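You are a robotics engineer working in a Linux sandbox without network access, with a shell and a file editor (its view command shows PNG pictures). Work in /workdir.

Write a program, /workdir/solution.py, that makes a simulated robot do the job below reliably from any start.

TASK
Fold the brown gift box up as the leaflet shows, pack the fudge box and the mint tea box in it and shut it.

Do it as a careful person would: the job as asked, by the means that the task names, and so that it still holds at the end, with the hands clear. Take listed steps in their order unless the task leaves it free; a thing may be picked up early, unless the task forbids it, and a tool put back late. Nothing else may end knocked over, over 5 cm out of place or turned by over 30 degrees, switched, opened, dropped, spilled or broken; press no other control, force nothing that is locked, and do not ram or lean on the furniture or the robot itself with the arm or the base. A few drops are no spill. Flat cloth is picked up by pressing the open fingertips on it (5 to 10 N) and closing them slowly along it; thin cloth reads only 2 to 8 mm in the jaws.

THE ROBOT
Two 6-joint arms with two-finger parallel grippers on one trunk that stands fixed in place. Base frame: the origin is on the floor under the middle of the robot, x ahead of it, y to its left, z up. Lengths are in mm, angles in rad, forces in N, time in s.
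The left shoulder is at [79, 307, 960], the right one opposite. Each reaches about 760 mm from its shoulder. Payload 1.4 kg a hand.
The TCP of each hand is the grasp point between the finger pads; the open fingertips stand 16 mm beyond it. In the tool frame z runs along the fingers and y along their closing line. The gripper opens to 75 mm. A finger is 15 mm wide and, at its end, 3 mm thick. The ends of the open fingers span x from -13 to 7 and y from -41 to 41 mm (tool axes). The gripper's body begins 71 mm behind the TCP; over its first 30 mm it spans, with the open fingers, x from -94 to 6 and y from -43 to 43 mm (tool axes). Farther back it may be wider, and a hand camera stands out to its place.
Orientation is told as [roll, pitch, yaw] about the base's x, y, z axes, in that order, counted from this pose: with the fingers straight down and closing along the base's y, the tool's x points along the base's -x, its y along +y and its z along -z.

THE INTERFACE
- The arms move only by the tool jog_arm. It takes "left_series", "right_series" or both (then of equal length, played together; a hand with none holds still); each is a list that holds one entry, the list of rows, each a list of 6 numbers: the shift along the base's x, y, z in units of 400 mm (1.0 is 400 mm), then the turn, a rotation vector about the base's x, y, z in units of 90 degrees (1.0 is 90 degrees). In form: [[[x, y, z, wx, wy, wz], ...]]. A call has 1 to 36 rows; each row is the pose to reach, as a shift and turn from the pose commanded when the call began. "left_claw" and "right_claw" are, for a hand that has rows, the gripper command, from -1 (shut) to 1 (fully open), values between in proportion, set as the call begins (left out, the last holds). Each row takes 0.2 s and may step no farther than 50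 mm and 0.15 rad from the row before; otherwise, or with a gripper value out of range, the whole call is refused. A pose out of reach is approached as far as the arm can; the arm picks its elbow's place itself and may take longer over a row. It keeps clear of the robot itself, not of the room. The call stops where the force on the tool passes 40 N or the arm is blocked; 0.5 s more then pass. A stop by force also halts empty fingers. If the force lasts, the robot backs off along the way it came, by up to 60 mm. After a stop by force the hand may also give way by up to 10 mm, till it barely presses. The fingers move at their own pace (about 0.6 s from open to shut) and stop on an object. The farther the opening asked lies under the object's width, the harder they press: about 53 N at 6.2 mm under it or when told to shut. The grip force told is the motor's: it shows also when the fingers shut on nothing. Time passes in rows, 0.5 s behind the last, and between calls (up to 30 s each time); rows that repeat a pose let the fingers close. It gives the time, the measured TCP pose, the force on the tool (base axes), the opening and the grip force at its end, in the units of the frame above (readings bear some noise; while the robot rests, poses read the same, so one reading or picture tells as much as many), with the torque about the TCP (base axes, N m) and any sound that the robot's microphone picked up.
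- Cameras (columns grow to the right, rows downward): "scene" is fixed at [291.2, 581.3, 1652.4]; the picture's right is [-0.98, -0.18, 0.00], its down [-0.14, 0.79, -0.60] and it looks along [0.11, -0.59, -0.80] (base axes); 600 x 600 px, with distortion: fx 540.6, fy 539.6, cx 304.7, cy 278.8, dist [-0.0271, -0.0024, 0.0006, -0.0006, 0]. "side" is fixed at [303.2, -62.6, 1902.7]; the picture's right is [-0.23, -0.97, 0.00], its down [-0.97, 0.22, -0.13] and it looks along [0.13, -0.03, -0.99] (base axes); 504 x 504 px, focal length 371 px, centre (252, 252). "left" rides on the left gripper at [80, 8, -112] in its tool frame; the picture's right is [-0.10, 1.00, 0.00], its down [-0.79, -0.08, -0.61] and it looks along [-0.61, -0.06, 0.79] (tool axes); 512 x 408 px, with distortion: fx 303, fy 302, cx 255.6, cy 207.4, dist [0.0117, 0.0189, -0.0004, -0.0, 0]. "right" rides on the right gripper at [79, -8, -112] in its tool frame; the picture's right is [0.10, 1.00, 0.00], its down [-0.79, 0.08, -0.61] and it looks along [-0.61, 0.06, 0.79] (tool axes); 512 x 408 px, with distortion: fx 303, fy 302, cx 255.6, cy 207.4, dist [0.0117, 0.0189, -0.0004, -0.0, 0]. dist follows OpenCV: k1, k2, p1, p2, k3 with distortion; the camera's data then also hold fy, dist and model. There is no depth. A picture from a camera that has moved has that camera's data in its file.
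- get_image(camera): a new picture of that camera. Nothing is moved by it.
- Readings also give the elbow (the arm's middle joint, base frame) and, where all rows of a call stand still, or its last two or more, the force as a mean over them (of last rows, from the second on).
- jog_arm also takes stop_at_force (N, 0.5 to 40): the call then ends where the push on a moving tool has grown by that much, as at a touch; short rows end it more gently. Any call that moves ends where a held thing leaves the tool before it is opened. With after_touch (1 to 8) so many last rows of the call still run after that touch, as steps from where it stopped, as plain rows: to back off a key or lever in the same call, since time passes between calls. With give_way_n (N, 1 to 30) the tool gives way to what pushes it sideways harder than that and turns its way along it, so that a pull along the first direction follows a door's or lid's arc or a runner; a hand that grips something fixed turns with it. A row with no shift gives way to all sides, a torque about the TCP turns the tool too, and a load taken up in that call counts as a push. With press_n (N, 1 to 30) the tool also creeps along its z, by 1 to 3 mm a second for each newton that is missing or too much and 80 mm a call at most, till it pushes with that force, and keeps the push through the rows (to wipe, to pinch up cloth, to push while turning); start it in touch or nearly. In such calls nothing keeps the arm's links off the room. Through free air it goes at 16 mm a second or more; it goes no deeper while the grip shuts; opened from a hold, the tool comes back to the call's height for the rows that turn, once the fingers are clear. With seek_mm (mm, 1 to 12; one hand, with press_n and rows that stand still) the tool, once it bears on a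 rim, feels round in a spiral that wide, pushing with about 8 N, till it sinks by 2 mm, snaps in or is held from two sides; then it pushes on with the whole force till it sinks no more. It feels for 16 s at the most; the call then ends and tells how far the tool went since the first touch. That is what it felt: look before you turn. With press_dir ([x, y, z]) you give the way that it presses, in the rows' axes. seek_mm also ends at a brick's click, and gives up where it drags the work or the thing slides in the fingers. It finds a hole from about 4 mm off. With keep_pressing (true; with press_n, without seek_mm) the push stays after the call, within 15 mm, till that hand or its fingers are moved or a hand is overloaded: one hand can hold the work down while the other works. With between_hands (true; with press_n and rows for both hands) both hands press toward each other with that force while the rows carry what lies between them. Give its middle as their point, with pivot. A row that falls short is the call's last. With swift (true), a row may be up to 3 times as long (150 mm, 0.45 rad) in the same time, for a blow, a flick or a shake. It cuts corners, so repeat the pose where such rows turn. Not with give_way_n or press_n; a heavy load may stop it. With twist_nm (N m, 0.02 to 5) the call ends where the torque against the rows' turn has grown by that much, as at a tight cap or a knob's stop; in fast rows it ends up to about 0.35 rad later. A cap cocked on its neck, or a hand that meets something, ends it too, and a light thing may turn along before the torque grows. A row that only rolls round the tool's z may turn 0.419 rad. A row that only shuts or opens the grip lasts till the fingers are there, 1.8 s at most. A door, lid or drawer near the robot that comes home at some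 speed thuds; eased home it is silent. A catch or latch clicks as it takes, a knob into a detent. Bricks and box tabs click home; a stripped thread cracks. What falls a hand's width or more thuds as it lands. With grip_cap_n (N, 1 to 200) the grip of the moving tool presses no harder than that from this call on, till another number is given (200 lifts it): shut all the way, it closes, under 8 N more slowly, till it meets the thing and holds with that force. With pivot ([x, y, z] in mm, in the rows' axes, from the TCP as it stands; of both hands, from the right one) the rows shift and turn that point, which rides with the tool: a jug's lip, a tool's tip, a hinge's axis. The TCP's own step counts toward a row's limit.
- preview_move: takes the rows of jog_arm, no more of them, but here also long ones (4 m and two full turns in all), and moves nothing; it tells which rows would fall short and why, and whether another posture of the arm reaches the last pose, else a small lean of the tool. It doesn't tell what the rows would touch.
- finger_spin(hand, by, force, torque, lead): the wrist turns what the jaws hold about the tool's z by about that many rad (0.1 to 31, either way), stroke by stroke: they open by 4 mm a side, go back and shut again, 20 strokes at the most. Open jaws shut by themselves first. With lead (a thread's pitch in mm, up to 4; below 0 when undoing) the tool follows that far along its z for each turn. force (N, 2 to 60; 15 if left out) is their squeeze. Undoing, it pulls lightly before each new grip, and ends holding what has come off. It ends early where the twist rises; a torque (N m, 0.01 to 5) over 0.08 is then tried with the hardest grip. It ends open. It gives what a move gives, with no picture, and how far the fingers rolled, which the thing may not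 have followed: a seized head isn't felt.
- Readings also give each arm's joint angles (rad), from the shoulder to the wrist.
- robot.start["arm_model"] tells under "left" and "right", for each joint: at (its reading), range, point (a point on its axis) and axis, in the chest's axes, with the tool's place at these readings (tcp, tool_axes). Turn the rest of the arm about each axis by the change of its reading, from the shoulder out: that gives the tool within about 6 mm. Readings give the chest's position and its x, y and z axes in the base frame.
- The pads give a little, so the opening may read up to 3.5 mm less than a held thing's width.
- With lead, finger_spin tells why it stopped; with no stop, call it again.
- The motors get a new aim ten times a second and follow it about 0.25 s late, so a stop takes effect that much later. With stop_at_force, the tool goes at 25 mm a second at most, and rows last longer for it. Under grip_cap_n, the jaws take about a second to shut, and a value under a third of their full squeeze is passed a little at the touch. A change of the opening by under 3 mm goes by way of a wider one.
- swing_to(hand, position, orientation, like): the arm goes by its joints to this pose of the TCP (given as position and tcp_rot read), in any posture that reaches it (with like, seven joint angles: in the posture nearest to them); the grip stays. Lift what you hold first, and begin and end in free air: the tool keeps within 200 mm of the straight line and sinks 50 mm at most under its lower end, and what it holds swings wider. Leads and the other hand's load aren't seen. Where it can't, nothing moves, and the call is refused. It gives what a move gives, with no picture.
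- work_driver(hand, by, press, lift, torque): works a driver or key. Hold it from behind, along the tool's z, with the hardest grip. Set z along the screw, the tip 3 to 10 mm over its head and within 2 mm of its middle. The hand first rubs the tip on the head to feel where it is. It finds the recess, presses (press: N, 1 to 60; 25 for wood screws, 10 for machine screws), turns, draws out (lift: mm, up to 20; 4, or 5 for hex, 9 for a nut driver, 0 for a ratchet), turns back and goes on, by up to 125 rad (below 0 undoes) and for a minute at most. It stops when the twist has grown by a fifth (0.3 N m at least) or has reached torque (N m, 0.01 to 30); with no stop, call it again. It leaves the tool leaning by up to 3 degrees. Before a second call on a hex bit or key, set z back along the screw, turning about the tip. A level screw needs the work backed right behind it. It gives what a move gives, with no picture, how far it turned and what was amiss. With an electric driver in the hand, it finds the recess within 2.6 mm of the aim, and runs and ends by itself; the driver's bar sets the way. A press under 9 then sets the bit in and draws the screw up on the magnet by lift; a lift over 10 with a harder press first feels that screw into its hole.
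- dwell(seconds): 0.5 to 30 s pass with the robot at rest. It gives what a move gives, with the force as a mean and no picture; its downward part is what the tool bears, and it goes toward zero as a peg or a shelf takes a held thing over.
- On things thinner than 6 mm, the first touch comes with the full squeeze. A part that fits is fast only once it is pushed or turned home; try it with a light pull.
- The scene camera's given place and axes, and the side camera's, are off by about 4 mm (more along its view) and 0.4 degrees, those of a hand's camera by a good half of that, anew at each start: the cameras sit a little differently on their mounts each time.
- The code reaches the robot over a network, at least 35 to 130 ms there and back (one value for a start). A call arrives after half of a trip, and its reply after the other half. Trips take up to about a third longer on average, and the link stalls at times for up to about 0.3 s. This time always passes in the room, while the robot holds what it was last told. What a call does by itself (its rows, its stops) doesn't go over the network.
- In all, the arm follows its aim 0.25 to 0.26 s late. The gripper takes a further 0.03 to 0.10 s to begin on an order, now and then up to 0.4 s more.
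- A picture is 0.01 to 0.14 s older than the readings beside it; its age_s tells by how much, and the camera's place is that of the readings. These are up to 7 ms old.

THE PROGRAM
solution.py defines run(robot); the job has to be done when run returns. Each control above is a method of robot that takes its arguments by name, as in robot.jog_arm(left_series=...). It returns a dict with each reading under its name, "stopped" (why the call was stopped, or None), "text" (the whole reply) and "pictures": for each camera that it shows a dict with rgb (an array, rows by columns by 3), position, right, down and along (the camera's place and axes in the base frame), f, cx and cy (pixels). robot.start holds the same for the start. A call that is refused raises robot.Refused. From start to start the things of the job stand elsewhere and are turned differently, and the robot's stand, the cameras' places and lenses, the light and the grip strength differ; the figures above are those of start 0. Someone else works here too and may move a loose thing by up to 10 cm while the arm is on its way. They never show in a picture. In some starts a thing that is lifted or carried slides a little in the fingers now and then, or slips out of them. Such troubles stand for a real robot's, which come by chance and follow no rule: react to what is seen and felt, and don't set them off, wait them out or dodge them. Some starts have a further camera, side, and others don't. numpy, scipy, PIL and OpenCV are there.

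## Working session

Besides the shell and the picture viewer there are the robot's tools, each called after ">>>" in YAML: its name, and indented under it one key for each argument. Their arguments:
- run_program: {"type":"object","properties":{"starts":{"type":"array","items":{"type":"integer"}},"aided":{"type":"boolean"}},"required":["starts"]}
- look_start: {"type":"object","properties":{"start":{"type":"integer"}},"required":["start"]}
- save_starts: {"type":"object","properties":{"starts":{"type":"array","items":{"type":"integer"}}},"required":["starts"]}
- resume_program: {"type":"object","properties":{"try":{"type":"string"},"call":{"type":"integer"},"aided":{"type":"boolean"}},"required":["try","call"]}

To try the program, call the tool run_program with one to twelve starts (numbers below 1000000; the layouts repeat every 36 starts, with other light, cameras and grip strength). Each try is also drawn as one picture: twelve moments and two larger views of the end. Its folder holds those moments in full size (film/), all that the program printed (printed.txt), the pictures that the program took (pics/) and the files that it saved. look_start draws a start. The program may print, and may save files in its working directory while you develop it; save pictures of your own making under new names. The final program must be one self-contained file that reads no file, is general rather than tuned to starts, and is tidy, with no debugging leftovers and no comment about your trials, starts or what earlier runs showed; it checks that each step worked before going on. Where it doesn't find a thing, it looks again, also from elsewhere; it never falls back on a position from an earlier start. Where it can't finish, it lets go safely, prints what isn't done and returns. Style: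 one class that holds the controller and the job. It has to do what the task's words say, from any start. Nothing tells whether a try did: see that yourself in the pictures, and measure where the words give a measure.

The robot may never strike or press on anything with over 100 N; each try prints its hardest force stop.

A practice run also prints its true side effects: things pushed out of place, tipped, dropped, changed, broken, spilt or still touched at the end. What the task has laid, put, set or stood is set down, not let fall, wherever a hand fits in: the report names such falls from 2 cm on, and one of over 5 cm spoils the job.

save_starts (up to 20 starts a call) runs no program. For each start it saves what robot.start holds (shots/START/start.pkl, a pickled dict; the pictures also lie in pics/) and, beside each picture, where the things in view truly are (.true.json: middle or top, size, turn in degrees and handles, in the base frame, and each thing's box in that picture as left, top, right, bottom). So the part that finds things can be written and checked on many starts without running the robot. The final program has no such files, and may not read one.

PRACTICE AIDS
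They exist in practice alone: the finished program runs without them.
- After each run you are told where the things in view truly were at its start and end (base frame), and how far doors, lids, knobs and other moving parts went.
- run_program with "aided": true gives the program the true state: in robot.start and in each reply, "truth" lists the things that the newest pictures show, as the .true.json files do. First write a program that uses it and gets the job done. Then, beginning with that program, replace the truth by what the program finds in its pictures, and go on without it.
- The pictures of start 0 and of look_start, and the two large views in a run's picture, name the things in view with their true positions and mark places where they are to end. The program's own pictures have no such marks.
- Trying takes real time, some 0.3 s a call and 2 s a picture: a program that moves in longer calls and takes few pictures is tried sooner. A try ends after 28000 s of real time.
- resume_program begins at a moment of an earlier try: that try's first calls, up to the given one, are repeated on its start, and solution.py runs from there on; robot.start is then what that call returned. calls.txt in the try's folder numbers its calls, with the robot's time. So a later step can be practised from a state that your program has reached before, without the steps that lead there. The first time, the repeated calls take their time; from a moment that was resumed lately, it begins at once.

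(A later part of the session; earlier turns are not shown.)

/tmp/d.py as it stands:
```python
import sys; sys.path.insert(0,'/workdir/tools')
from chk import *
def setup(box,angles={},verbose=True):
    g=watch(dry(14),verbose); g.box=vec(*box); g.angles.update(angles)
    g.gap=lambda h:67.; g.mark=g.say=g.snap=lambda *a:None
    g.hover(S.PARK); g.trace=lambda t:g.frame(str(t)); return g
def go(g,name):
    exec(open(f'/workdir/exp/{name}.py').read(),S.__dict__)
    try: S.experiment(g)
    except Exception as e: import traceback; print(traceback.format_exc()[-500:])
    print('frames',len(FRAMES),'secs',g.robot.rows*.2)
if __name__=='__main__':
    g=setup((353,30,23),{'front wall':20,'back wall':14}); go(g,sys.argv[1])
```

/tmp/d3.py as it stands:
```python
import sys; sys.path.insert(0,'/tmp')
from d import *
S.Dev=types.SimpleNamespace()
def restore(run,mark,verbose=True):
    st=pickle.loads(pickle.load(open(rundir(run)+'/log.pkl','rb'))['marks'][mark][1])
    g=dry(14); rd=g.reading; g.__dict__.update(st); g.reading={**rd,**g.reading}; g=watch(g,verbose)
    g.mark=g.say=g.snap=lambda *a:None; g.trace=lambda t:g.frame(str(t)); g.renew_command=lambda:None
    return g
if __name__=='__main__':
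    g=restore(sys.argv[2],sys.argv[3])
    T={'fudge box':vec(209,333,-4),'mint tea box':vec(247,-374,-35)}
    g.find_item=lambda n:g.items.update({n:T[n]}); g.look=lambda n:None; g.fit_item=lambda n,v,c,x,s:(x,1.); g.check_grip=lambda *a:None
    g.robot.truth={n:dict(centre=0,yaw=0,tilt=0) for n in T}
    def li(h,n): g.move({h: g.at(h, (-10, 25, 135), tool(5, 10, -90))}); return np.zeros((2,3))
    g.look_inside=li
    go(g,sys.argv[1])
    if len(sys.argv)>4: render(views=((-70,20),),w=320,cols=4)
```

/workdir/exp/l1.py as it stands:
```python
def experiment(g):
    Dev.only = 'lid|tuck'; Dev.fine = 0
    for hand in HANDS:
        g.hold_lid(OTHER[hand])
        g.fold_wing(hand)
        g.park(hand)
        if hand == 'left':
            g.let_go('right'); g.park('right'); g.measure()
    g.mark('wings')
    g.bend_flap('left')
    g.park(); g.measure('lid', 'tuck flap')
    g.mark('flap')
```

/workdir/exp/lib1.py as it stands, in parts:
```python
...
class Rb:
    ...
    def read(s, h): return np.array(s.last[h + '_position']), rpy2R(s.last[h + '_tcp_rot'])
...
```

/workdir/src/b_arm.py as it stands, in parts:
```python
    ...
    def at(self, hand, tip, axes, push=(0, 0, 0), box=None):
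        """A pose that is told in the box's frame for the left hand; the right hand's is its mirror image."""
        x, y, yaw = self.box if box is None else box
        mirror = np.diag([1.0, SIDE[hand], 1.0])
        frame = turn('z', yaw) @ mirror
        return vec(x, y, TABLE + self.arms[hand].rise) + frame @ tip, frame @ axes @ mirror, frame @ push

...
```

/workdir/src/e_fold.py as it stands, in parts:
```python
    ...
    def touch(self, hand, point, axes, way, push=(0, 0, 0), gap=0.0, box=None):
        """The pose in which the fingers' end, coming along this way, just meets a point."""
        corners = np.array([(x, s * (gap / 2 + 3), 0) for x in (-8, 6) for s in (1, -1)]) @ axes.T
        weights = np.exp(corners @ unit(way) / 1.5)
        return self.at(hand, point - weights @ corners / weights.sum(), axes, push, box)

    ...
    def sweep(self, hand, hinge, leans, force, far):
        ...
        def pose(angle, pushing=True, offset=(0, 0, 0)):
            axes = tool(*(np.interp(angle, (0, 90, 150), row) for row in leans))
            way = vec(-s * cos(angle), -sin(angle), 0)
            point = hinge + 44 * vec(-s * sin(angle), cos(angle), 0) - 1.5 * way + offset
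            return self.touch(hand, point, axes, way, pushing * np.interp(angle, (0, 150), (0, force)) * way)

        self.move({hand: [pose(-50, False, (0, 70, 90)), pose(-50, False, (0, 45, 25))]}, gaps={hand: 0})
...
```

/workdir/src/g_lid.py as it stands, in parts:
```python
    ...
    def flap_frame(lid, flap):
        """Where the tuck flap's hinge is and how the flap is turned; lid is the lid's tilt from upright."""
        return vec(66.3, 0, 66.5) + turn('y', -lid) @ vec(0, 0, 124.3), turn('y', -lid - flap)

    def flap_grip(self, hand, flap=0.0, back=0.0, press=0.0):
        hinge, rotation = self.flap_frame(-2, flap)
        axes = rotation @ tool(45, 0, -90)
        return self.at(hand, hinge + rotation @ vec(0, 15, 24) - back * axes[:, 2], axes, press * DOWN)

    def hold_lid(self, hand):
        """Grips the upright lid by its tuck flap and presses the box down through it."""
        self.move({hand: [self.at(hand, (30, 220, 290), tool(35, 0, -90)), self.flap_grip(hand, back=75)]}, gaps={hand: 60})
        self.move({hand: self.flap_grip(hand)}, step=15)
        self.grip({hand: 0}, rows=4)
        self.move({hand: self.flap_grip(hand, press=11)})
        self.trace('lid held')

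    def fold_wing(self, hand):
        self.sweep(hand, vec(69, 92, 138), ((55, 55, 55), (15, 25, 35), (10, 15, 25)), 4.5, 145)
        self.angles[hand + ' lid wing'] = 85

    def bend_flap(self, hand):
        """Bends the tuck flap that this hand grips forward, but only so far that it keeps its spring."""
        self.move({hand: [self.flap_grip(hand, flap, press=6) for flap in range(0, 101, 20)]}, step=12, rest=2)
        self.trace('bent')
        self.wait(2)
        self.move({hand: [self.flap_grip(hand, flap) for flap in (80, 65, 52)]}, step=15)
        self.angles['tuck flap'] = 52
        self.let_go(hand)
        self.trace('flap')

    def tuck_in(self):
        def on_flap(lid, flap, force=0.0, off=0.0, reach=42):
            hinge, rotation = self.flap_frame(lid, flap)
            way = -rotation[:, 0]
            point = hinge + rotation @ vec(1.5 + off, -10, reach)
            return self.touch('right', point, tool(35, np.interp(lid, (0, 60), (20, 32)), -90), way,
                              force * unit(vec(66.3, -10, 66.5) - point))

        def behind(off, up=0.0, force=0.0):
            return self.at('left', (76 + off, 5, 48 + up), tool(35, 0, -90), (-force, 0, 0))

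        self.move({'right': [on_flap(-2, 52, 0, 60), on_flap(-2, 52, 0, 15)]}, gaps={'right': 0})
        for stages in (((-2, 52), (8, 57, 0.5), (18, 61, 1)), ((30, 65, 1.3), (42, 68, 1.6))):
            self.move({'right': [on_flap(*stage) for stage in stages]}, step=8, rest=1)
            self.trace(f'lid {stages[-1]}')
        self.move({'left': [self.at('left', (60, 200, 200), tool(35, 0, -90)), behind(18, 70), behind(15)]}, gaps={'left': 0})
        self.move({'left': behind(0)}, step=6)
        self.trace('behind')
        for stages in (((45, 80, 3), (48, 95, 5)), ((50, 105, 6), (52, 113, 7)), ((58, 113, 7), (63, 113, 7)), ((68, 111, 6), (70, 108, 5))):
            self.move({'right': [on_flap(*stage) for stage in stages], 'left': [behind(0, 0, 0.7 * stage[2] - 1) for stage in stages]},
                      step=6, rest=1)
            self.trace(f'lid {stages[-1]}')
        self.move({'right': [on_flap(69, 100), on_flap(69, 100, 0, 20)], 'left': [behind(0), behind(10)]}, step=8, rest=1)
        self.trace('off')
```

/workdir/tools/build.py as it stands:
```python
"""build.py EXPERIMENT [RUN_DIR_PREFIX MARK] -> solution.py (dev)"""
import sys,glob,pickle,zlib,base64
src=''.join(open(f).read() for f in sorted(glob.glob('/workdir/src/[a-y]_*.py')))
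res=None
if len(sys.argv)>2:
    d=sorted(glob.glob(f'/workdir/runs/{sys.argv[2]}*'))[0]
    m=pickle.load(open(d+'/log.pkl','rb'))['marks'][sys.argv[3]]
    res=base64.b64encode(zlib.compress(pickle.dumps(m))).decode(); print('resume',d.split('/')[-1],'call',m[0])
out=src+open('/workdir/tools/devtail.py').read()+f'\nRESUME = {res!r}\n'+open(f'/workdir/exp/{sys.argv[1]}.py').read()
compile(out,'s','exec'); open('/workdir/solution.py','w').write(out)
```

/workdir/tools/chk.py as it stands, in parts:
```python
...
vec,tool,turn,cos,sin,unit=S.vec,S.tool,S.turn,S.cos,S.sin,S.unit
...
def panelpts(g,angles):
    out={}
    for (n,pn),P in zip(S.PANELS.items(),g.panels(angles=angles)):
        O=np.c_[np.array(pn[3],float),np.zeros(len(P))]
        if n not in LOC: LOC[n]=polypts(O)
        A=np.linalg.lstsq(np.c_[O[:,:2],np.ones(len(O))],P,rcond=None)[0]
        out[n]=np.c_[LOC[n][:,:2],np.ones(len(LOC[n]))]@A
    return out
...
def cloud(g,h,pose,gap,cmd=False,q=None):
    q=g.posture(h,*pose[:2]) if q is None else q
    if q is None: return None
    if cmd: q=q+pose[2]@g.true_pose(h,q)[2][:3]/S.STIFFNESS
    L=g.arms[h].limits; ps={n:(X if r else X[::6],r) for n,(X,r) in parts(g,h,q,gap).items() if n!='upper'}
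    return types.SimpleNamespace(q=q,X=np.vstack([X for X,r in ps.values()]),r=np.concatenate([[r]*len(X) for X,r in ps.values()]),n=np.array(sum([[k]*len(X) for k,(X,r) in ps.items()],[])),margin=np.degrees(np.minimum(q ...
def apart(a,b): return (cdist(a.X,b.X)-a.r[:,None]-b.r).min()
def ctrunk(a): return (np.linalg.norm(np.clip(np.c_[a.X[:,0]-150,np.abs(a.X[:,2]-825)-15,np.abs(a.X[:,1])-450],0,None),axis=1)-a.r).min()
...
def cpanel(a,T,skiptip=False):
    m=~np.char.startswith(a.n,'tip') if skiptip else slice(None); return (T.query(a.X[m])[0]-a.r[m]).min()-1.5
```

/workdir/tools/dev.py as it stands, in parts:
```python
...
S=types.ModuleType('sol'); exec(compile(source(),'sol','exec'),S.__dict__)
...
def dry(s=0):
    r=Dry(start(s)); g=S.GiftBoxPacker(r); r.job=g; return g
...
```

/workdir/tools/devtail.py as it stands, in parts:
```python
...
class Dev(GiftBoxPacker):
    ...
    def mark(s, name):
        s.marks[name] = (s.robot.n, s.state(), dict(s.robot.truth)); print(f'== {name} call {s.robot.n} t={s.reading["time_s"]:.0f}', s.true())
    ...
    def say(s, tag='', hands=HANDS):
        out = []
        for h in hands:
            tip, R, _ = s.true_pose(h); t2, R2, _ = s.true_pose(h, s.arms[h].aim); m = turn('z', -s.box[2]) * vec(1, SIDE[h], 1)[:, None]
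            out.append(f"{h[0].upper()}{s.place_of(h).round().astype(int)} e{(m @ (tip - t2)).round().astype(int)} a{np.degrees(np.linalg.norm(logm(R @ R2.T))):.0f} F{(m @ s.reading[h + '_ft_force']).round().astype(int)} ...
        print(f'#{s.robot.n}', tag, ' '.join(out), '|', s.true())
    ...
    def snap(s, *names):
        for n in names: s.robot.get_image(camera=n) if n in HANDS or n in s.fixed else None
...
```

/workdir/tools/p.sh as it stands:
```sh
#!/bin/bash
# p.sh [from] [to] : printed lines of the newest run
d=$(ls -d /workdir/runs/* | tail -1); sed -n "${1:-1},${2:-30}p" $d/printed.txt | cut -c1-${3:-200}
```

```bash
cd /workdir && cat > /tmp/s3.py <<'E'
import sys; sys.path.insert(0,'/workdir/tools')
from chk import *
g=dry(14)
for X in (380,400,425):
  g.box=vec(X,0,0)
  for out in (45,55,65,75):
    r=[]
    for flap,back in ((0,75),(0,0),(50,0),(80,0),(100,0),(52,80)):
        hinge,rot=g.flap_frame(-2,flap); axes=rot@tool(out,0,-90)
        c=cloud(g,'left',g.at('left',hinge+rot@vec(0,15,24)-back*axes[:,2],axes),3)
        if c is None: r.append('-'); continue
        L=g.arms['left'].limits; m=np.degrees(np.minimum(c.q-L[:,0],L[:,1]-c.q)); r.append(f'j{m.argmin()+1}:{m.min():.0f}/{min(ctrunk(c),99):.0f}')
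    print(X,out,r)
E
python3 /tmp/s3.py
```

```text
380 45 ['j4:16/99', 'j4:33/99', 'j3:43/99', 'j4:17/99', '-', 'j3:33/99']
380 55 ['j4:26/99', 'j5:38/99', 'j3:40/99', 'j4:14/99', '-', 'j3:30/99']
380 65 ['j5:25/99', 'j5:29/99', 'j3:39/99', 'j4:12/99', '-', 'j3:30/99']
380 75 ['j5:14/99', 'j5:20/99', 'j5:32/99', 'j4:11/99', '-', 'j5:20/99']
400 45 ['j4:12/99', 'j4:29/99', 'j3:47/99', 'j4:19/99', '-', 'j3:36/99']
400 55 ['j4:23/99', 'j5:38/99', 'j3:44/99', 'j4:16/99', '-', 'j3:34/99']
400 65 ['j5:24/99', 'j5:28/99', 'j3:43/99', 'j4:14/99', '-', 'j3:34/99']
400 75 ['j5:14/99', 'j5:20/99', 'j5:31/99', 'j4:13/99', '-', 'j5:20/99']
425 45 ['j4:3/99', 'j4:23/99', 'j6:50/99', 'j4:21/99', '-', 'j3:41/99']
425 55 ['j4:17/99', 'j4:37/99', 'j6:49/99', 'j4:19/99', '-', 'j3:39/99']
425 65 ['j5:24/99', 'j5:28/99', 'j5:42/99', 'j4:17/99', '-', 'j5:33/99']
425 75 ['j5:14/99', 'j5:19/99', 'j5:30/99', 'j4:17/99', '-', 'j5:19/99']
```

```bash
cd /workdir && python3 - <<'E'
p='src/g_lid.py'; s=open(p).read()
s=s.replace("""        hinge, rotation = self.flap_frame(-2, flap)
        axes = rotation @ tool(45, 0, -90)
        return self.at(hand, hinge + rotation @ vec(0, 15, 24)""","""        hinge, rotation = self.flap_frame(-2 - flap / 12, flap)
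        axes = rotation @ tool(55, 0, -90)
        return self.at(hand, hinge + rotation @ vec(0, 35, 24)""")
s=s.replace("self.at(hand, (30, 220, 290), tool(35, 0, -90))","self.at(hand, (30, 220, 260), tool(45, 0, -90))")
s=s.replace("for flap in range(0, 101, 20)]","for flap in np.linspace(0, 96, 6)]")
open(p,'w').write(s)
E
python3 /tmp/d3.py l1 046 packed r
```

```text
call 1 hold_lid<experiment : joint 7 r4
call 3 grip<hold_lid : r.f-/tufl
call 4 hold_lid<experiment : r.f-/tufl
Traceback (most recent call last):
  File "/tmp/d.py", line 9, in go
    try: S.experiment(g)
         ~~~~~~~~~~~~^^^
  File "<string>", line 5, in experiment
  File "sol", line 1227, in fold_wing
  File "sol", line 979, in sweep
  File "sol", line 236, in move
RuntimeError: the left arm cannot reach [451. 287. 945.]

frames 1 secs 6.4
```

View /workdir/v/a.png

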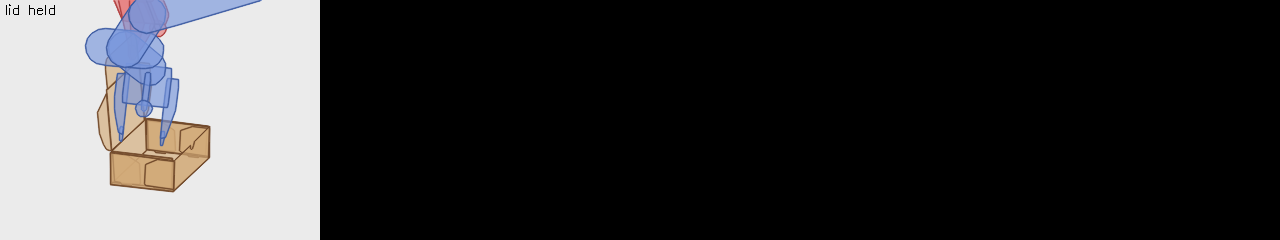

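```bash
cd /workdir && cat > /tmp/s4.py <<'E'
import sys; sys.path.insert(0,'/workdir/tools')
from chk import *
import itertools
g=dry(14); g.box=vec(415,0,0)
g.angles.update({n:90 for n in S.PANELS if 'ear' in n or 'outer' in n or 'front wall' in n}); g.angles.update({'back wall':88,'left wall top':80,'right wall top':80,'left inner wall':100,'right inner wall':100})
H=cloud(g,'right',g.flap_grip('right'),3)
hinge=vec(69,92,138)
for a,off in ((-25,(0,50,20)),(-25,0),(0,0),(45,0),(90,0),(145,0)):
    T=cKDTree(np.vstack(list(panelpts(g,{'left lid wing':max(a,0)}).values()))); R=[]
    for o,ah,y in itertools.product((30,45,60,75),(0,15,30,45),(-90,-60,-30,0,30)):
        axes=tool(o,ah,y); way=vec(-cos(a),-sin(a),0)
        c=cloud(g,'left',g.touch('left',hinge+44*vec(-sin(a),cos(a),0)-1.5*way+off,axes,way),0)
        if c is None: continue
        R.append((round(min(c.margin/3,cpanel(c,T,True)*2+8,apart(c,H)/6,10),1),o,ah,y,round(c.margin),round(cpanel(c,T,True)),round(apart(c,H))))
    print(a,off,sorted(R)[::-1][:9])
E
python3 /tmp/s4.py
```

```text
-25 (0, 50, 20) [(10, 75, 45, -30, 33, 39, 219), (10, 75, 45, -60, 33, 39, 218), (10, 75, 45, -90, 31, 39, 216), (10, 60, 45, 30, 40, 41, 218), (10, 60, 45, 0, 45, 38, 218), (10, 60, 45, -30, 44, 36, 218), (10, 60, 45, -60, 42, 38, 216), (10, 60, 45, -90, 37, 34, 199), (10, 60, 30, 30, 34, 45, 219)]
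-25 0 [(10, 75, 30, 0, 30, 6, 179), (10, 75, 30, -30, 31, 3, 180), (10, 75, 30, -60, 33, 2, 178), (np.float64(10.0), 75, 30, -90, 35, 1, 175), (10, 60, 30, 30, 40, 4, 179), (10, 60, 30, 0, 41, 1, 178), (10, 60, 15, 30, 31, 9, 179), (10, 60, 15, 0, 32, 9, 178), (10, 60, 15, -30, 32, 7, 178)]
0 0 [(10, 75, 30, -30, 31, 4, 185), (10, 75, 30, -60, 33, 2, 182), (10, 60, 45, 30, 36, 6, 183), (10, 60, 45, 0, 39, 3, 183), (10, 60, 45, -30, 39, 2, 183), (10, 60, 45, -90, 33, 4, 161), (10, 60, 30, 30, 39, 4, 183), (10, 60, 30, 0, 40, 3, 183), (10, 60, 15, 0, 31, 2, 183)]
45 0 [(10, 75, 30, 0, 31, 4, 176), (10, 75, 30, -30, 32, 4, 176), (10, 75, 30, -60, 35, 5, 173), (10, 75, 30, -90, 31, 2, 177), (10, 60, 45, 0, 31, 3, 176), (10, 60, 45, -30, 31, 4, 175), (10, 60, 30, 30, 40, 2, 175), (10, 60, 30, 0, 42, 1, 176), (10, 60, 30, -30, 43, 3, 174)]
90 0 [(10, 75, 30, -30, 33, 12, 152), (10, 75, 30, -60, 32, 13, 152), (10, 60, 30, 30, 39, 11, 153), (10, 60, 30, 0, 42, 10, 154), (10, 60, 30, -30, 41, 10, 151), (10, 60, 30, -60, 38, 8, 151), (10, 60, 30, -90, 34, 5, 151), (10, 60, 15, 30, 34, 12, 153), (10, 60, 15, 0, 35, 11, 153)]
145 0 [(10, 75, 30, -30, 30, 9, 119), (10, 75, 30, -60, 31, 10, 119), (10, 75, 15, -90, 30, 9, 119), (10, 60, 45, 0, 33, 12, 118), (10, 60, 45, -30, 34, 11, 120), (10, 60, 45, -60, 34, 12, 112), (10, 60, 45, -90, 32, 12, 110), (10, 60, 30, 30, 36, 9, 115), (10, 60, 30, 0, 45, 8, 119)]
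```

```bash
cd /workdir && python3 - <<'E'
p='src/g_lid.py'; s=open(p).read()
s=s.replace("((55, 55, 55), (15, 25, 35), (10, 15, 25))","((60, 60, 60), (25, 30, 35), (0, 0, 0))")
open(p,'w').write(s)
p='src/e_fold.py'; s=open(p).read()
s=s.replace("""            point = hinge + 44 * vec(-s * sin(angle), cos(angle), 0) - 1.5 * way + offset
""","""            point = hinge + 44 * vec(-s * sin(angle), cos(angle), 0) - 1.5 * way + offset
            point[2] = min(point[2], 160)
""")
open(p,'w').write(s)
E
python3 /tmp/d3.py l1 046 packed r
```

```text
call 1 hold_lid<experiment : joint 7 r4
call 3 grip<hold_lid : r.f-/tufl
call 4 hold_lid<experiment : r.f-/tufl
call 5 sweep<fold_wing : r.f-/tufl
call 6 sweep<fold_wing : r.f-/tufl, l.f+/Lliwi, l.f-/Lliwi
call 7 sweep<fold_wing : r.f-/tufl, l.f+/Lliwi
call 8 sweep<fold_wing : r.f-/tufl
call 9 park<experiment : r.f-/tufl
call 10 let_go<experiment : r.f-/tufl
Traceback (most recent call last):
  File "/tmp/d.py", line 9, in go
    try: S.experiment(g)
         ~~~~~~~~~~~~^^^
  File "<string>", line 4, in experiment
  File "sol", line 1221, in hold_lid
  File "sol", line 236, in move
RuntimeError: the left arm cannot reach [448. 268. 976.]

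frames 4 secs 32.9
```

```bash
cd /workdir && sed -i 's/self.at(hand, (30, 220, 260), tool(45, 0, -90))/self.at(hand, (20, 190, 240), tool(45, 20, -90))/' src/g_lid.py && python3 /tmp/d3.py l1 046 packed r | grep -v ': [lr].f./tufl$'; python3 tools/build.py l1 046 packed
```

```text
call 6 sweep<fold_wing : r.f-/tufl, l.f+/Lliwi, l.f-/Lliwi
call 7 sweep<fold_wing : r.f-/tufl, l.f+/Lliwi
Traceback (most recent call last):
  File "/tmp/d.py", line 9, in go
    try: S.experiment(g)
         ~~~~~~~~~~~~^^^
  File "<string>", line 4, in experiment
  File "sol", line 1221, in hold_lid
  File "sol", line 236, in move
RuntimeError: the left arm cannot reach [512.  98. 997.]

frames 4 secs 32.9
resume 046_start14 call 381
```

```bash
cd /workdir && sed -i "s/^    for hand in HANDS:/    g.hold_front_wall('right', (395, 0, 0)); g.let_go('right'); g.park(); g.measure()\n    for hand in HANDS:/" exp/l1.py && python3 /tmp/d3.py l1 046 packed r | grep -v ': [lr].f./tufl$'; python3 tools/build.py l1 046 packed
```

```text
call 3 grip<hold_front_wall : r.f+/frwa, r.f-/frwa
call 4 hold_front_wall<experiment : r.f+/frwa, r.f-/frwa
call 5 let_go<experiment : r.f+/frwa, r.f-/frwa
call 14 sweep<fold_wing : r.f-/tufl, l.f+/Lliwi, l.f-/Lliwi
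call 15 sweep<fold_wing : r.f-/tufl, l.f+/Lliwi
call 27 sweep<fold_wing : l.f+/tufl, r.f+/Rliwi, r.f-/Rliwi
call 31 bend_flap<experiment : joint 7 l4, l.f+/tufl, l.f-/Lliwi
call 33 let_go<bend_flap : l.f+/tufl, l.f-/tufl
frames 11 secs 88.2
resume 046_start14 call 381
```

View /workdir/v/a.png

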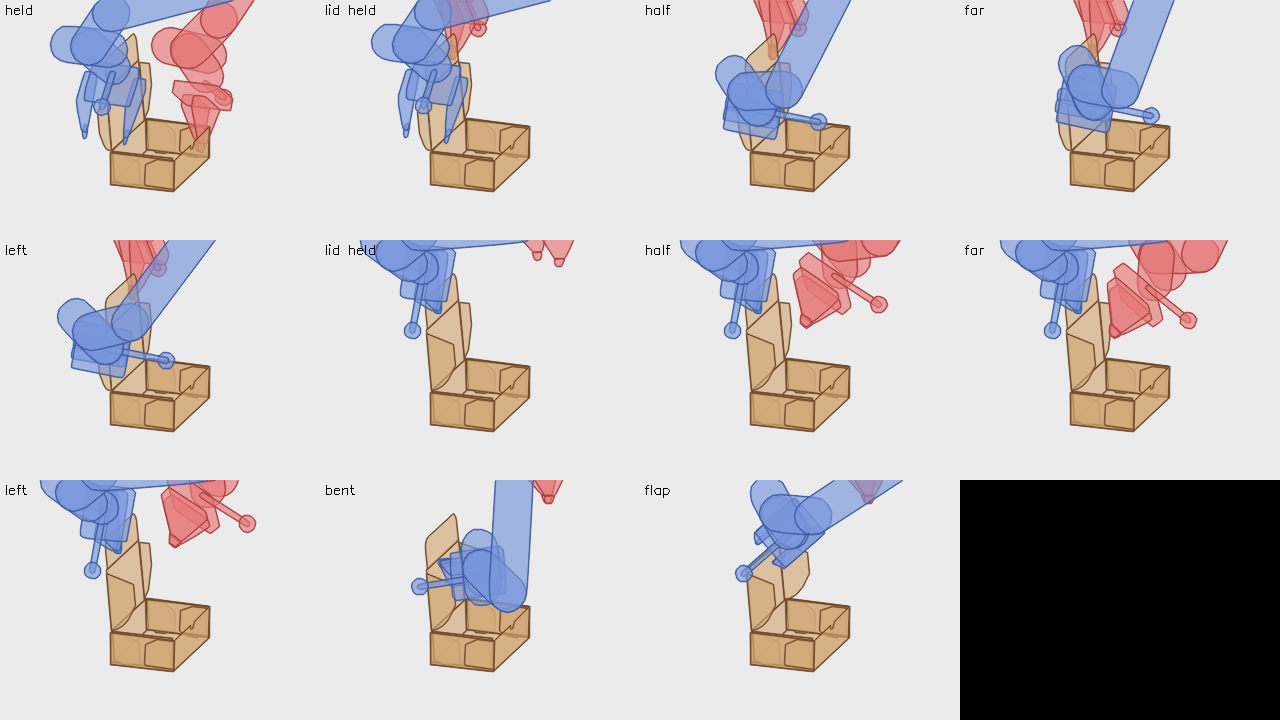

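>>> resume_program:
  try: "046_start14"
  call: 381
  aided: true

```text
start 14: the program ran to its end; ended at 725 s after 51 calls; force stops 0; side effects: none; picture: runs/047_start14/film.png
truly, at the start (base frame, mm): brown gift box middle [305.0, -44.0, 741.0], turned -75.0 degrees; fudge box middle [209.0, 333.0, 750.0], turned -4.0 degrees; brown gift box inside top [309.0, -43.0, 743.0], turned -75.0 degrees; mint tea box middle [247.0, -374.0, 750.0], turned 145.0 degrees; brown gift box left outer wall middle [268.0, 87.0, 741.0], turned to 0.0 degrees (shut 90.0, open 0.0); brown gift box left back ear middle [362.0, 105.0, 741.0], turned to 0.0 degrees (shut 90.0, open 0.0); brown gift box left wall top middle [259.0, 122.0, 741.0], turned to 0.0 degrees (shut 90.0, open 0.0); brown gift box left inner wall middle [249.0, 156.0, 741.0], turned to 0.0 degrees (shut 90.0, open 0.0); brown gift box back wall middle [398.0, -18.0, 741.0], turned to -0.0 degrees (shut 90.0, open 0.0); brown gift box left front ear middle [179.0, 55.0, 741.0], turned to -0.0 degrees (shut 90.0, open 0.0); brown gift box left lid wing middle [459.0, 119.0, 741.0], turned to 0.0 degrees (shut 90.0, open 0.0); brown gift box right front ear middle [247.0, -193.0, 741.0], turned to -0.0 degrees (shut 90.0, open 0.0); brown gift box right outer wall middle [341.0, -175.0, 741.0], turned to 0.0 degrees (shut 90.0, open 0.0); brown gift box right wall top middle [351.0, -210.0, 741.0], turned to 0.0 degrees (shut 90.0, open 0.0); brown gift box front wall middle [212.0, -70.0, 741.0], turned to 0.0 degrees (shut 90.0, open 0.0); brown gift box lid middle [489.0, 7.0, 741.0], turned to -0.0 degrees (shut 90.0, open 0.0)
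truly, at the end (base frame, mm): brown gift box middle [413.0, -3.0, 741.0], turned -91.0 degrees; fudge box middle [421.0, 41.0, 753.0], turned -1.0 degrees; brown gift box inside top [417.0, -3.0, 743.0], turned -91.0 degrees; mint tea box middle [424.0, -42.0, 753.0], turned 178.0 degrees; box leaflet middle [629.0, -363.0, 873.0], turned -96.0 degrees; brown gift box right lid wing middle [456.0, -96.0, 870.0], turned to 89.6 degrees (shut 90.0, open 0.0); brown gift box left lid wing middle [459.0, 90.0, 870.0], turned to 86.6 degrees (shut 90.0, open 0.0); brown gift box right wall top middle [412.0, -103.0, 807.0], turned to 79.3 degrees (shut 90.0, open 0.0); brown gift box left wall top middle [415.0, 97.0, 807.0], turned to 81.6 degrees (shut 90.0, open 0.0); brown gift box right outer wall middle [412.0, -107.0, 774.0], turned to 89.7 degrees (shut 90.0, open 0.0); brown gift box left outer wall middle [415.0, 100.0, 774.0], turned to 89.6 degrees (shut 90.0, open 0.0); brown gift box right inner wall middle [412.0, -100.0, 776.0], turned to 100.0 degrees (shut 90.0, open 0.0); brown gift box left inner wall middle [415.0, 93.0, 775.0], turned to 97.7 degrees (shut 90.0, open 0.0); brown gift box tuck flap middle [462.0, -4.0, 952.0], turned to 45.9 degrees (shut 90.0, open 0.0); brown gift box lid middle [481.0, -4.0, 869.0], turned to 1.4 degrees (shut 90.0, open 0.0); brown gift box front wall middle [349.0, -2.0, 774.0], turned to 90.1 degrees (shut 90.0, open 0.0)
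truly, parts that move: brown gift box left outer wall turns from 90 (shut) to 0 (open) degrees: 0 at the start, 0 to 89.6 on the way, 89.6 at the end; brown gift box left back ear turns from 90 (shut) to 0 (open) degrees: 0 at the start, 0 to 89.6 on the way, 89.6 at the end; brown gift box left wall top turns from 90 (shut) to 0 (open) degrees: 0 at the start, 0 to 81.8 on the way, 81.6 at the end; brown gift box left inner wall turns from 90 (shut) to 0 (open) degrees: 0 at the start, 0 to 97.7 on the way, 97.7 at the end; brown gift box back wall turns from 90 (shut) to 0 (open) degrees: -0 at the start, -0 to 87.7 on the way, 87.5 at the end; brown gift box left front ear turns from 90 (shut) to 0 (open) degrees: -0 at the start, -0 to 89.6 on the way, 89.6 at the end; brown gift box left lid wing turns from 90 (shut) to 0 (open) degrees: 0 at the start, 0 to 148.7 on the way, 86.6 at the end; brown gift box right front ear turns from 90 (shut) to 0 (open) degrees: -0 at the start, -0 to 89.6 on the way, 89.6 at the end
#385 held L[-14 358 190] e[1 4 0] a1 F[-1 -1  0] g74.8 R[-65  45  32] e[ 0  0 -3] a1 F[ 0 -1  7] g2.0 |  box[398, -4, 742]-1/0
#393 EST 0.47 [398.3  -0.9  -0.7] d[ 3.3 -0.9 -0.7]  |  box[397, -4, 741]0/0
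#397 lid held L[-21 344 189] e[ 1 -1 -1] a0 F[2 1 0] g74.8 R[ 69  34 215] e[-2 -1  1] a0 F[-3  1  9] g2.2 |  box[397, -4, 742]-1/0
#399 half L[ 24 107 134] e[-8 -2 -4] a2 F[ 3  1 -2] g0.0 | Lliwi=80 li=-2 tufl=2 box[397, -4, 742]0/0
#400 far L[ 42  58 135] e[5 4 0] a1 F[-2  2  0] g0.0 | Lliwi=148 li=-2 tufl=2 box[397, -4, 742]0/0
#402 left L[ 39 167 158] e[ 4  2 -1] a1 F[-1  0 -2] g0.0 | Lliwi=87 li=-2 tufl=2 box[397, -4, 742]-1/0
#411 EST 0.43 [398.    1.   -1.3] d[-0.3  1.8 -0.7]  | Lliwi=87 box[397, -4, 741]-1/0
#415 lid held L[ 72  35 217] e[1 0 2] a0 F[ 1  0 11] g2.2 R[-10 348 191] e[0 0 1] a0 F[2 0 1] g45.3 | Lliwi=87 box[396, -4, 741]-1/0
#417 half R[ 26 107 136] e[-6 -1 -1] a1 F[4 2 0] g0.0 | Lliwi=87 li=-2 Rliwi=79 tufl=2 box[396, -3, 742]-1/0
#418 far R[ 42  58 136] e[6 4 1] a2 F[-2  4  0] g0.0 | Lliwi=87 li=-2 Rliwi=152 tufl=2 box[396, -3, 742]-1/0
#420 left R[ 38 166 161] e[3 1 1] a1 F[ 0 -1 -2] g0.0 | Lliwi=87 li=-2 Rliwi=90 tufl=2 box[396, -3, 742]-1/0
== wings call 421 t=708 Lliwi=87 li=-2 Rliwi=90 tufl=2 box[396, -3, 742]-1/0
#422 bent L[ 62  34 194] e[-2 -1  4] a1 F[-2  2  8] g2.2 | Lliwi=87 li=9 Rliwi=90 tufl=90 box[396, -3, 753]-2/10
#427 flap L[ 35 103 243] e[5 3 4] a2 F[ 3 -1  1] g45.4 | Lliwi=87 Rliwi=90 tufl=46 box[413, -3, 741]-1/0
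#432 EST 0.47 [416.2   2.1  -0.7] d[18.2  1.2  0.6] li=2 tufl=70 | Lliwi=87 Rliwi=90 tufl=46 box[413, -3, 741]-1/0
== flap call 432 t=724 Lliwi=87 Rliwi=90 tufl=46 box[413, -3, 741]-1/0
```

```bash
cd /workdir && tools/p.sh 1 10 170
```

```text
#385 held L[-14 358 190] e[1 4 0] a1 F[-1 -1  0] g74.8 R[-65  45  32] e[ 0  0 -3] a1 F[ 0 -1  7] g2.0 |  box[398, -4, 742]-1/0
#393 EST 0.47 [398.3  -0.9  -0.7] d[ 3.3 -0.9 -0.7]  |  box[397, -4, 741]0/0
#397 lid held L[-21 344 189] e[ 1 -1 -1] a0 F[2 1 0] g74.8 R[ 69  34 215] e[-2 -1  1] a0 F[-3  1  9] g2.2 |  box[397, -4, 742]-1/0
#399 half L[ 24 107 134] e[-8 -2 -4] a2 F[ 3  1 -2] g0.0 | Lliwi=80 li=-2 tufl=2 box[397, -4, 742]0/0
#400 far L[ 42  58 135] e[5 4 0] a1 F[-2  2  0] g0.0 | Lliwi=148 li=-2 tufl=2 box[397, -4, 742]0/0
#402 left L[ 39 167 158] e[ 4  2 -1] a1 F[-1  0 -2] g0.0 | Lliwi=87 li=-2 tufl=2 box[397, -4, 742]-1/0
#411 EST 0.43 [398.    1.   -1.3] d[-0.3  1.8 -0.7]  | Lliwi=87 box[397, -4, 741]-1/0
#415 lid held L[ 72  35 217] e[1 0 2] a0 F[ 1  0 11] g2.2 R[-10 348 191] e[0 0 1] a0 F[2 0 1] g45.3 | Lliwi=87 box[396, -4, 741]-1/0
#417 half R[ 26 107 136] e[-6 -1 -1] a1 F[4 2 0] g0.0 | Lliwi=87 li=-2 Rliwi=79 tufl=2 box[396, -3, 742]-1/0
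#418 far R[ 42  58 136] e[6 4 1] a2 F[-2  4  0] g0.0 | Lliwi=87 li=-2 Rliwi=152 tufl=2 box[396, -3, 742]-1/0
```

```bash
cd /workdir && sed -i 's/(0, 0, 0)), 4.5, 145)/(0, 0, 0)), 3.0, 143)/; s/on_flap(-2, 52/on_flap(-2, 46/g; s/(((-2, 52), (8, 57, 0.5), (18, 61, 1))/(((-2, 46), (8, 54, 0.5), (18, 60, 1))/; s/for flap in (80, 65, 52)/for flap in (80, 60, 46)/; s/\] = 52/] = 46/' src/g_lid.py && cat > exp/l2.py <<'E'
def experiment(g):
    Dev.only = 'lid|tuck|front wall'; Dev.fine = 0
    g.angles['tuck flap'] = 46; g.angles['lid'] = 0
    g.trace = lambda t: g.say(t)
    g.tuck_in()
    g.mark('tucked')
    g.snap('left', 'right', 'scene')
E
python3 /tmp/d3.py l2 047 flap; python3 tools/build.py l2 047 flap
```

```text
call 2 tuck_in<experiment : r.f+/tufl, r.f-/tufl
call 4 tuck_in<experiment : l.f-/li, l.f-/tufl, l.f-/Lliwi, l.body/tufl, l.body/li, l.wrist/li, l.wrist/tufl
call 5 tuck_in<experiment : l.f-/li, l.body/li, l.body/tufl, l.wrist/li, l.wrist/tufl, l.j5/li, l.j5/tufl, l.f-/bawa, l.stalk/li, l.stalk/Lliwi
call 6 tuck_in<experiment : l.f-/bawa, l.f-/li, l.body/li, l.body/tufl, l.wrist/li, l.wrist/tufl, l.stalk/li, l.stalk/Lliwi, l.j5/li, l.j5/tufl
call 7 tuck_in<experiment : l.f-/bawa, l.f-/li, l.body/li, l.body/tufl, l.wrist/li, l.wrist/tufl, l.stalk/li, l.stalk/Lliwi, l.j5/li, l.j5/tufl
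call 8 tuck_in<experiment : l.f-/bawa, l.f-/li, l.body/li, l.body/tufl, l.wrist/li, l.wrist/tufl, l.stalk/li, l.stalk/Lliwi, l.j5/li, l.j5/tufl
call 9 tuck_in<experiment : l.f-/bawa, l.f-/li, l.body/li, l.body/tufl, l.wrist/li, l.wrist/tufl, l.stalk/li, l.stalk/Lliwi, l.j5/li, l.j5/tufl
call 10 tuck_in<experiment : l.f-/bawa, l.f-/li, l.body/li, l.body/tufl, l.wrist/li, l.wrist/tufl, l.stalk/li, l.stalk/Lliwi, l.j5/li, l.j5/tufl
frames 0 secs 22.0
resume 047_start14 call 432
```

>>> resume_program:
  try: "047_start14"
  call: 432
  aided: true

```text
start 14: the program crashed; ended at 748 s after 10 calls; force stops 0; side effects: none; picture: runs/048_start14/film.png
truly, at the start (base frame, mm): brown gift box middle [305.0, -44.0, 741.0], turned -75.0 degrees; fudge box middle [209.0, 333.0, 750.0], turned -4.0 degrees; brown gift box inside top [309.0, -43.0, 743.0], turned -75.0 degrees; mint tea box middle [247.0, -374.0, 750.0], turned 145.0 degrees; brown gift box left outer wall middle [268.0, 87.0, 741.0], turned to 0.0 degrees (shut 90.0, open 0.0); brown gift box left back ear middle [362.0, 105.0, 741.0], turned to 0.0 degrees (shut 90.0, open 0.0); brown gift box left wall top middle [259.0, 122.0, 741.0], turned to 0.0 degrees (shut 90.0, open 0.0); brown gift box left inner wall middle [249.0, 156.0, 741.0], turned to 0.0 degrees (shut 90.0, open 0.0); brown gift box back wall middle [398.0, -18.0, 741.0], turned to -0.0 degrees (shut 90.0, open 0.0); brown gift box left front ear middle [179.0, 55.0, 741.0], turned to -0.0 degrees (shut 90.0, open 0.0); brown gift box left lid wing middle [459.0, 119.0, 741.0], turned to 0.0 degrees (shut 90.0, open 0.0); brown gift box right front ear middle [247.0, -193.0, 741.0], turned to -0.0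 degrees (shut 90.0, open 0.0); brown gift box right outer wall middle [341.0, -175.0, 741.0], turned to 0.0 degrees (shut 90.0, open 0.0); brown gift box right wall top middle [351.0, -210.0, 741.0], turned to 0.0 degrees (shut 90.0, open 0.0); brown gift box front wall middle [212.0, -70.0, 741.0], turned to 0.0 degrees (shut 90.0, open 0.0); brown gift box lid middle [489.0, 7.0, 741.0], turned to -0.0 degrees (shut 90.0, open 0.0)
truly, at the end (base frame, mm): brown gift box middle [407.0, -5.0, 741.0], turned -88.0 degrees; fudge box middle [412.0, 39.0, 753.0], turned 2.0 degrees; brown gift box inside top [411.0, -5.0, 743.0], turned -88.0 degrees; mint tea box middle [419.0, -44.0, 753.0], turned -179.0 degrees; brown gift box back wall middle [470.0, -3.0, 774.0], turned to 91.2 degrees (shut 90.0, open 0.0); brown gift box front wall middle [343.0, -8.0, 774.0], turned to 90.1 degrees (shut 90.0, open 0.0); brown gift box lid middle [451.0, -4.0, 866.0], turned to 16.1 degrees (shut 90.0, open 0.0); brown gift box left wall top middle [404.0, 95.0, 807.0], turned to 81.5 degrees (shut 90.0, open 0.0); brown gift box left inner wall middle [404.0, 91.0, 775.0], turned to 97.8 degrees (shut 90.0, open 0.0); brown gift box left lid wing middle [424.0, 89.0, 860.0], turned to 86.7 degrees (shut 90.0, open 0.0); brown gift box left outer wall middle [403.0, 98.0, 774.0], turned to 89.6 degrees (shut 90.0, open 0.0); brown gift box tuck flap middle [404.0, -6.0, 927.0], turned to 69.2 degrees (shut 90.0, open 0.0); brown gift box right back ear middle [445.0, -104.0, 772.0], turned to 89.6 degrees (shut 90.0, open 0.0); brown gift box right wall top middle [410.0, -106.0, 807.0], turned to 79.2 degrees (shut 90.0, open 0.0); brown gift box right inner wall middle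 [410.0, -102.0, 776.0], turned to 100.0 degrees (shut 90.0, open 0.0); brown gift box right lid wing middle [431.0, -97.0, 860.0], turned to 90.0 degrees (shut 90.0, open 0.0)
truly, parts that move: brown gift box left outer wall turns from 90 (shut) to 0 (open) degrees: 0 at the start, 0 to 89.6 on the way, 89.6 at the end; brown gift box left back ear turns from 90 (shut) to 0 (open) degrees: 0 at the start, 0 to 89.6 on the way, 89.6 at the end; brown gift box left wall top turns from 90 (shut) to 0 (open) degrees: 0 at the start, 0 to 81.7 on the way, 81.5 at the end; brown gift box left inner wall turns from 90 (shut) to 0 (open) degrees: 0 at the start, 0 to 97.8 on the way, 97.8 at the end; brown gift box back wall turns from 90 (shut) to 0 (open) degrees: -0 at the start, -0 to 91.2 on the way, 91.2 at the end; brown gift box left front ear turns from 90 (shut) to 0 (open) degrees: -0 at the start, -0 to 89.6 on the way, 89.6 at the end; brown gift box left lid wing turns from 90 (shut) to 0 (open) degrees: 0 at the start, 0 to 148.7 on the way, 86.7 at the end; brown gift box right front ear turns from 90 (shut) to 0 (open) degrees: -0 at the start, -0 to -0 on the way, -0 at the end
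F[4 0 0] g0.0 R[-28 -13 113] e[18  1 10] a4 F[-3 -1  2] g0.0 | frwa=90 Lliwi=87 li=27 Rliwi=90 tufl=131 box[409, -5, 741]1/0
#440 lid (63, 113, 7) L[67  6 44] e[-9  1 -4] a2 F[6 0 1] g0.0 R[-27  -8  97] e[24  3 17] a6 F[-1  0  1] g0.0 | frwa=90 Lliwi=87 li=25 Rliwi=90 tufl=120 box[408, -5, 741]2/0
#441 lid (70, 108, 5) L[67  6 44] e[-9  1 -4] a2 F[ 5 -1  1] g0.0 R[-34  -8  83] e[21  2 17] a5 F[0 1 0] g0.0 | frwa=90 Lliwi=87 li=23 Rliwi=90 tufl=100 box[407, -5, 741]2/0
#442 off L[86  3 52] e[ 0 -2  4] a0 F[-5  2  1] g0.0 R[-81 -14  74] e[ 1 -1  0] a0 F[ 0 -2  0] g0.0 | frwa=90 Lliwi=87 li=16 Rliwi=90 tufl=69 box[407, -5, 741]2/0
, s.state(), dict(s.robot.truth)); print(f'== {name} call {s.robot.n} t={s.reading["time_s"]:.0f}', s.true())
                                ~~~~~~~^^
  File "solution.py", line 1287, in state
    def state(s): return pickle.dumps({k: v for k, v in s.__dict__.items() if k not in ('robot', 'reading', 'views')} | {'reading': {k: v for k, v in s.reading.items() if k not in ('pictures', 'truth', 'arm_model')}})
                         ~~~~~~~~~~~~^^^^^^^^^^^^^^^^^^^^^^^^^^^^^^^^^^^^^^^^^^^^^^^^^^^^^^^^^^^^^^^^^^^^^^^^^^^^^^^^^^^^^^^^^^^^^^^^^^^^^^^^^^^^^^^^^^^^^^^^^^^^^^^^^^^^^^^^^^^^^^^^^^^^^^^^^^^^^^^^^^^^^^^^^^^^^^^^^^^^
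AttributeError: Can't get local object 'experiment.<locals>.<lambda>'

#442 died L[86  3 52] e[ 0 -2  4] a0 F[-5  2  1] g0.0 R[-81 -14  74] e[ 1 -1  0] a0 F[ 0 -2  0] g0.0 | frwa=90 Lliwi=87 li=16 Rliwi=90 tufl=69 box[407, -5, 741]2/0
Traceback (most recent call last):
  File "solution.py", line 1317, in run
    pickle.dump(dict(log=g.robot.log, marks=g.marks, end=g.state()), open('log.pkl', 'wb'))
                                                         ~~~~~~~^^
  File "solution.py", line 1287, in state
    def state(s): return pickle.dumps({k: v for k, v in s.__dict__.items() if k not in ('robot', 'reading', 'views')} | {'reading': {k: v for k, v in s.reading.items() if k not in ('pictures', 'truth', 'arm_model')}})
                         ~~~~~~~~~~~~^^^^^^^^^^^^^^^^^^^^^^^^^^^^^^^^^^^^^^^^^^^^^^^^^^^^^^^^^^^^^^^^^^^^^^^^^^^^^^^^^^^^^^^^^^^^^^^^^^^^^^^^^^^^^^^^^^^^^^^^^^^^^^^^^^^^^^^^^^^^^^^^^^^^^^^^^^^^^^^^^^^^^^^^^^^^^^^^^^^^
AttributeError: Can't get local object 'experiment.<locals>.<lambda>'
```

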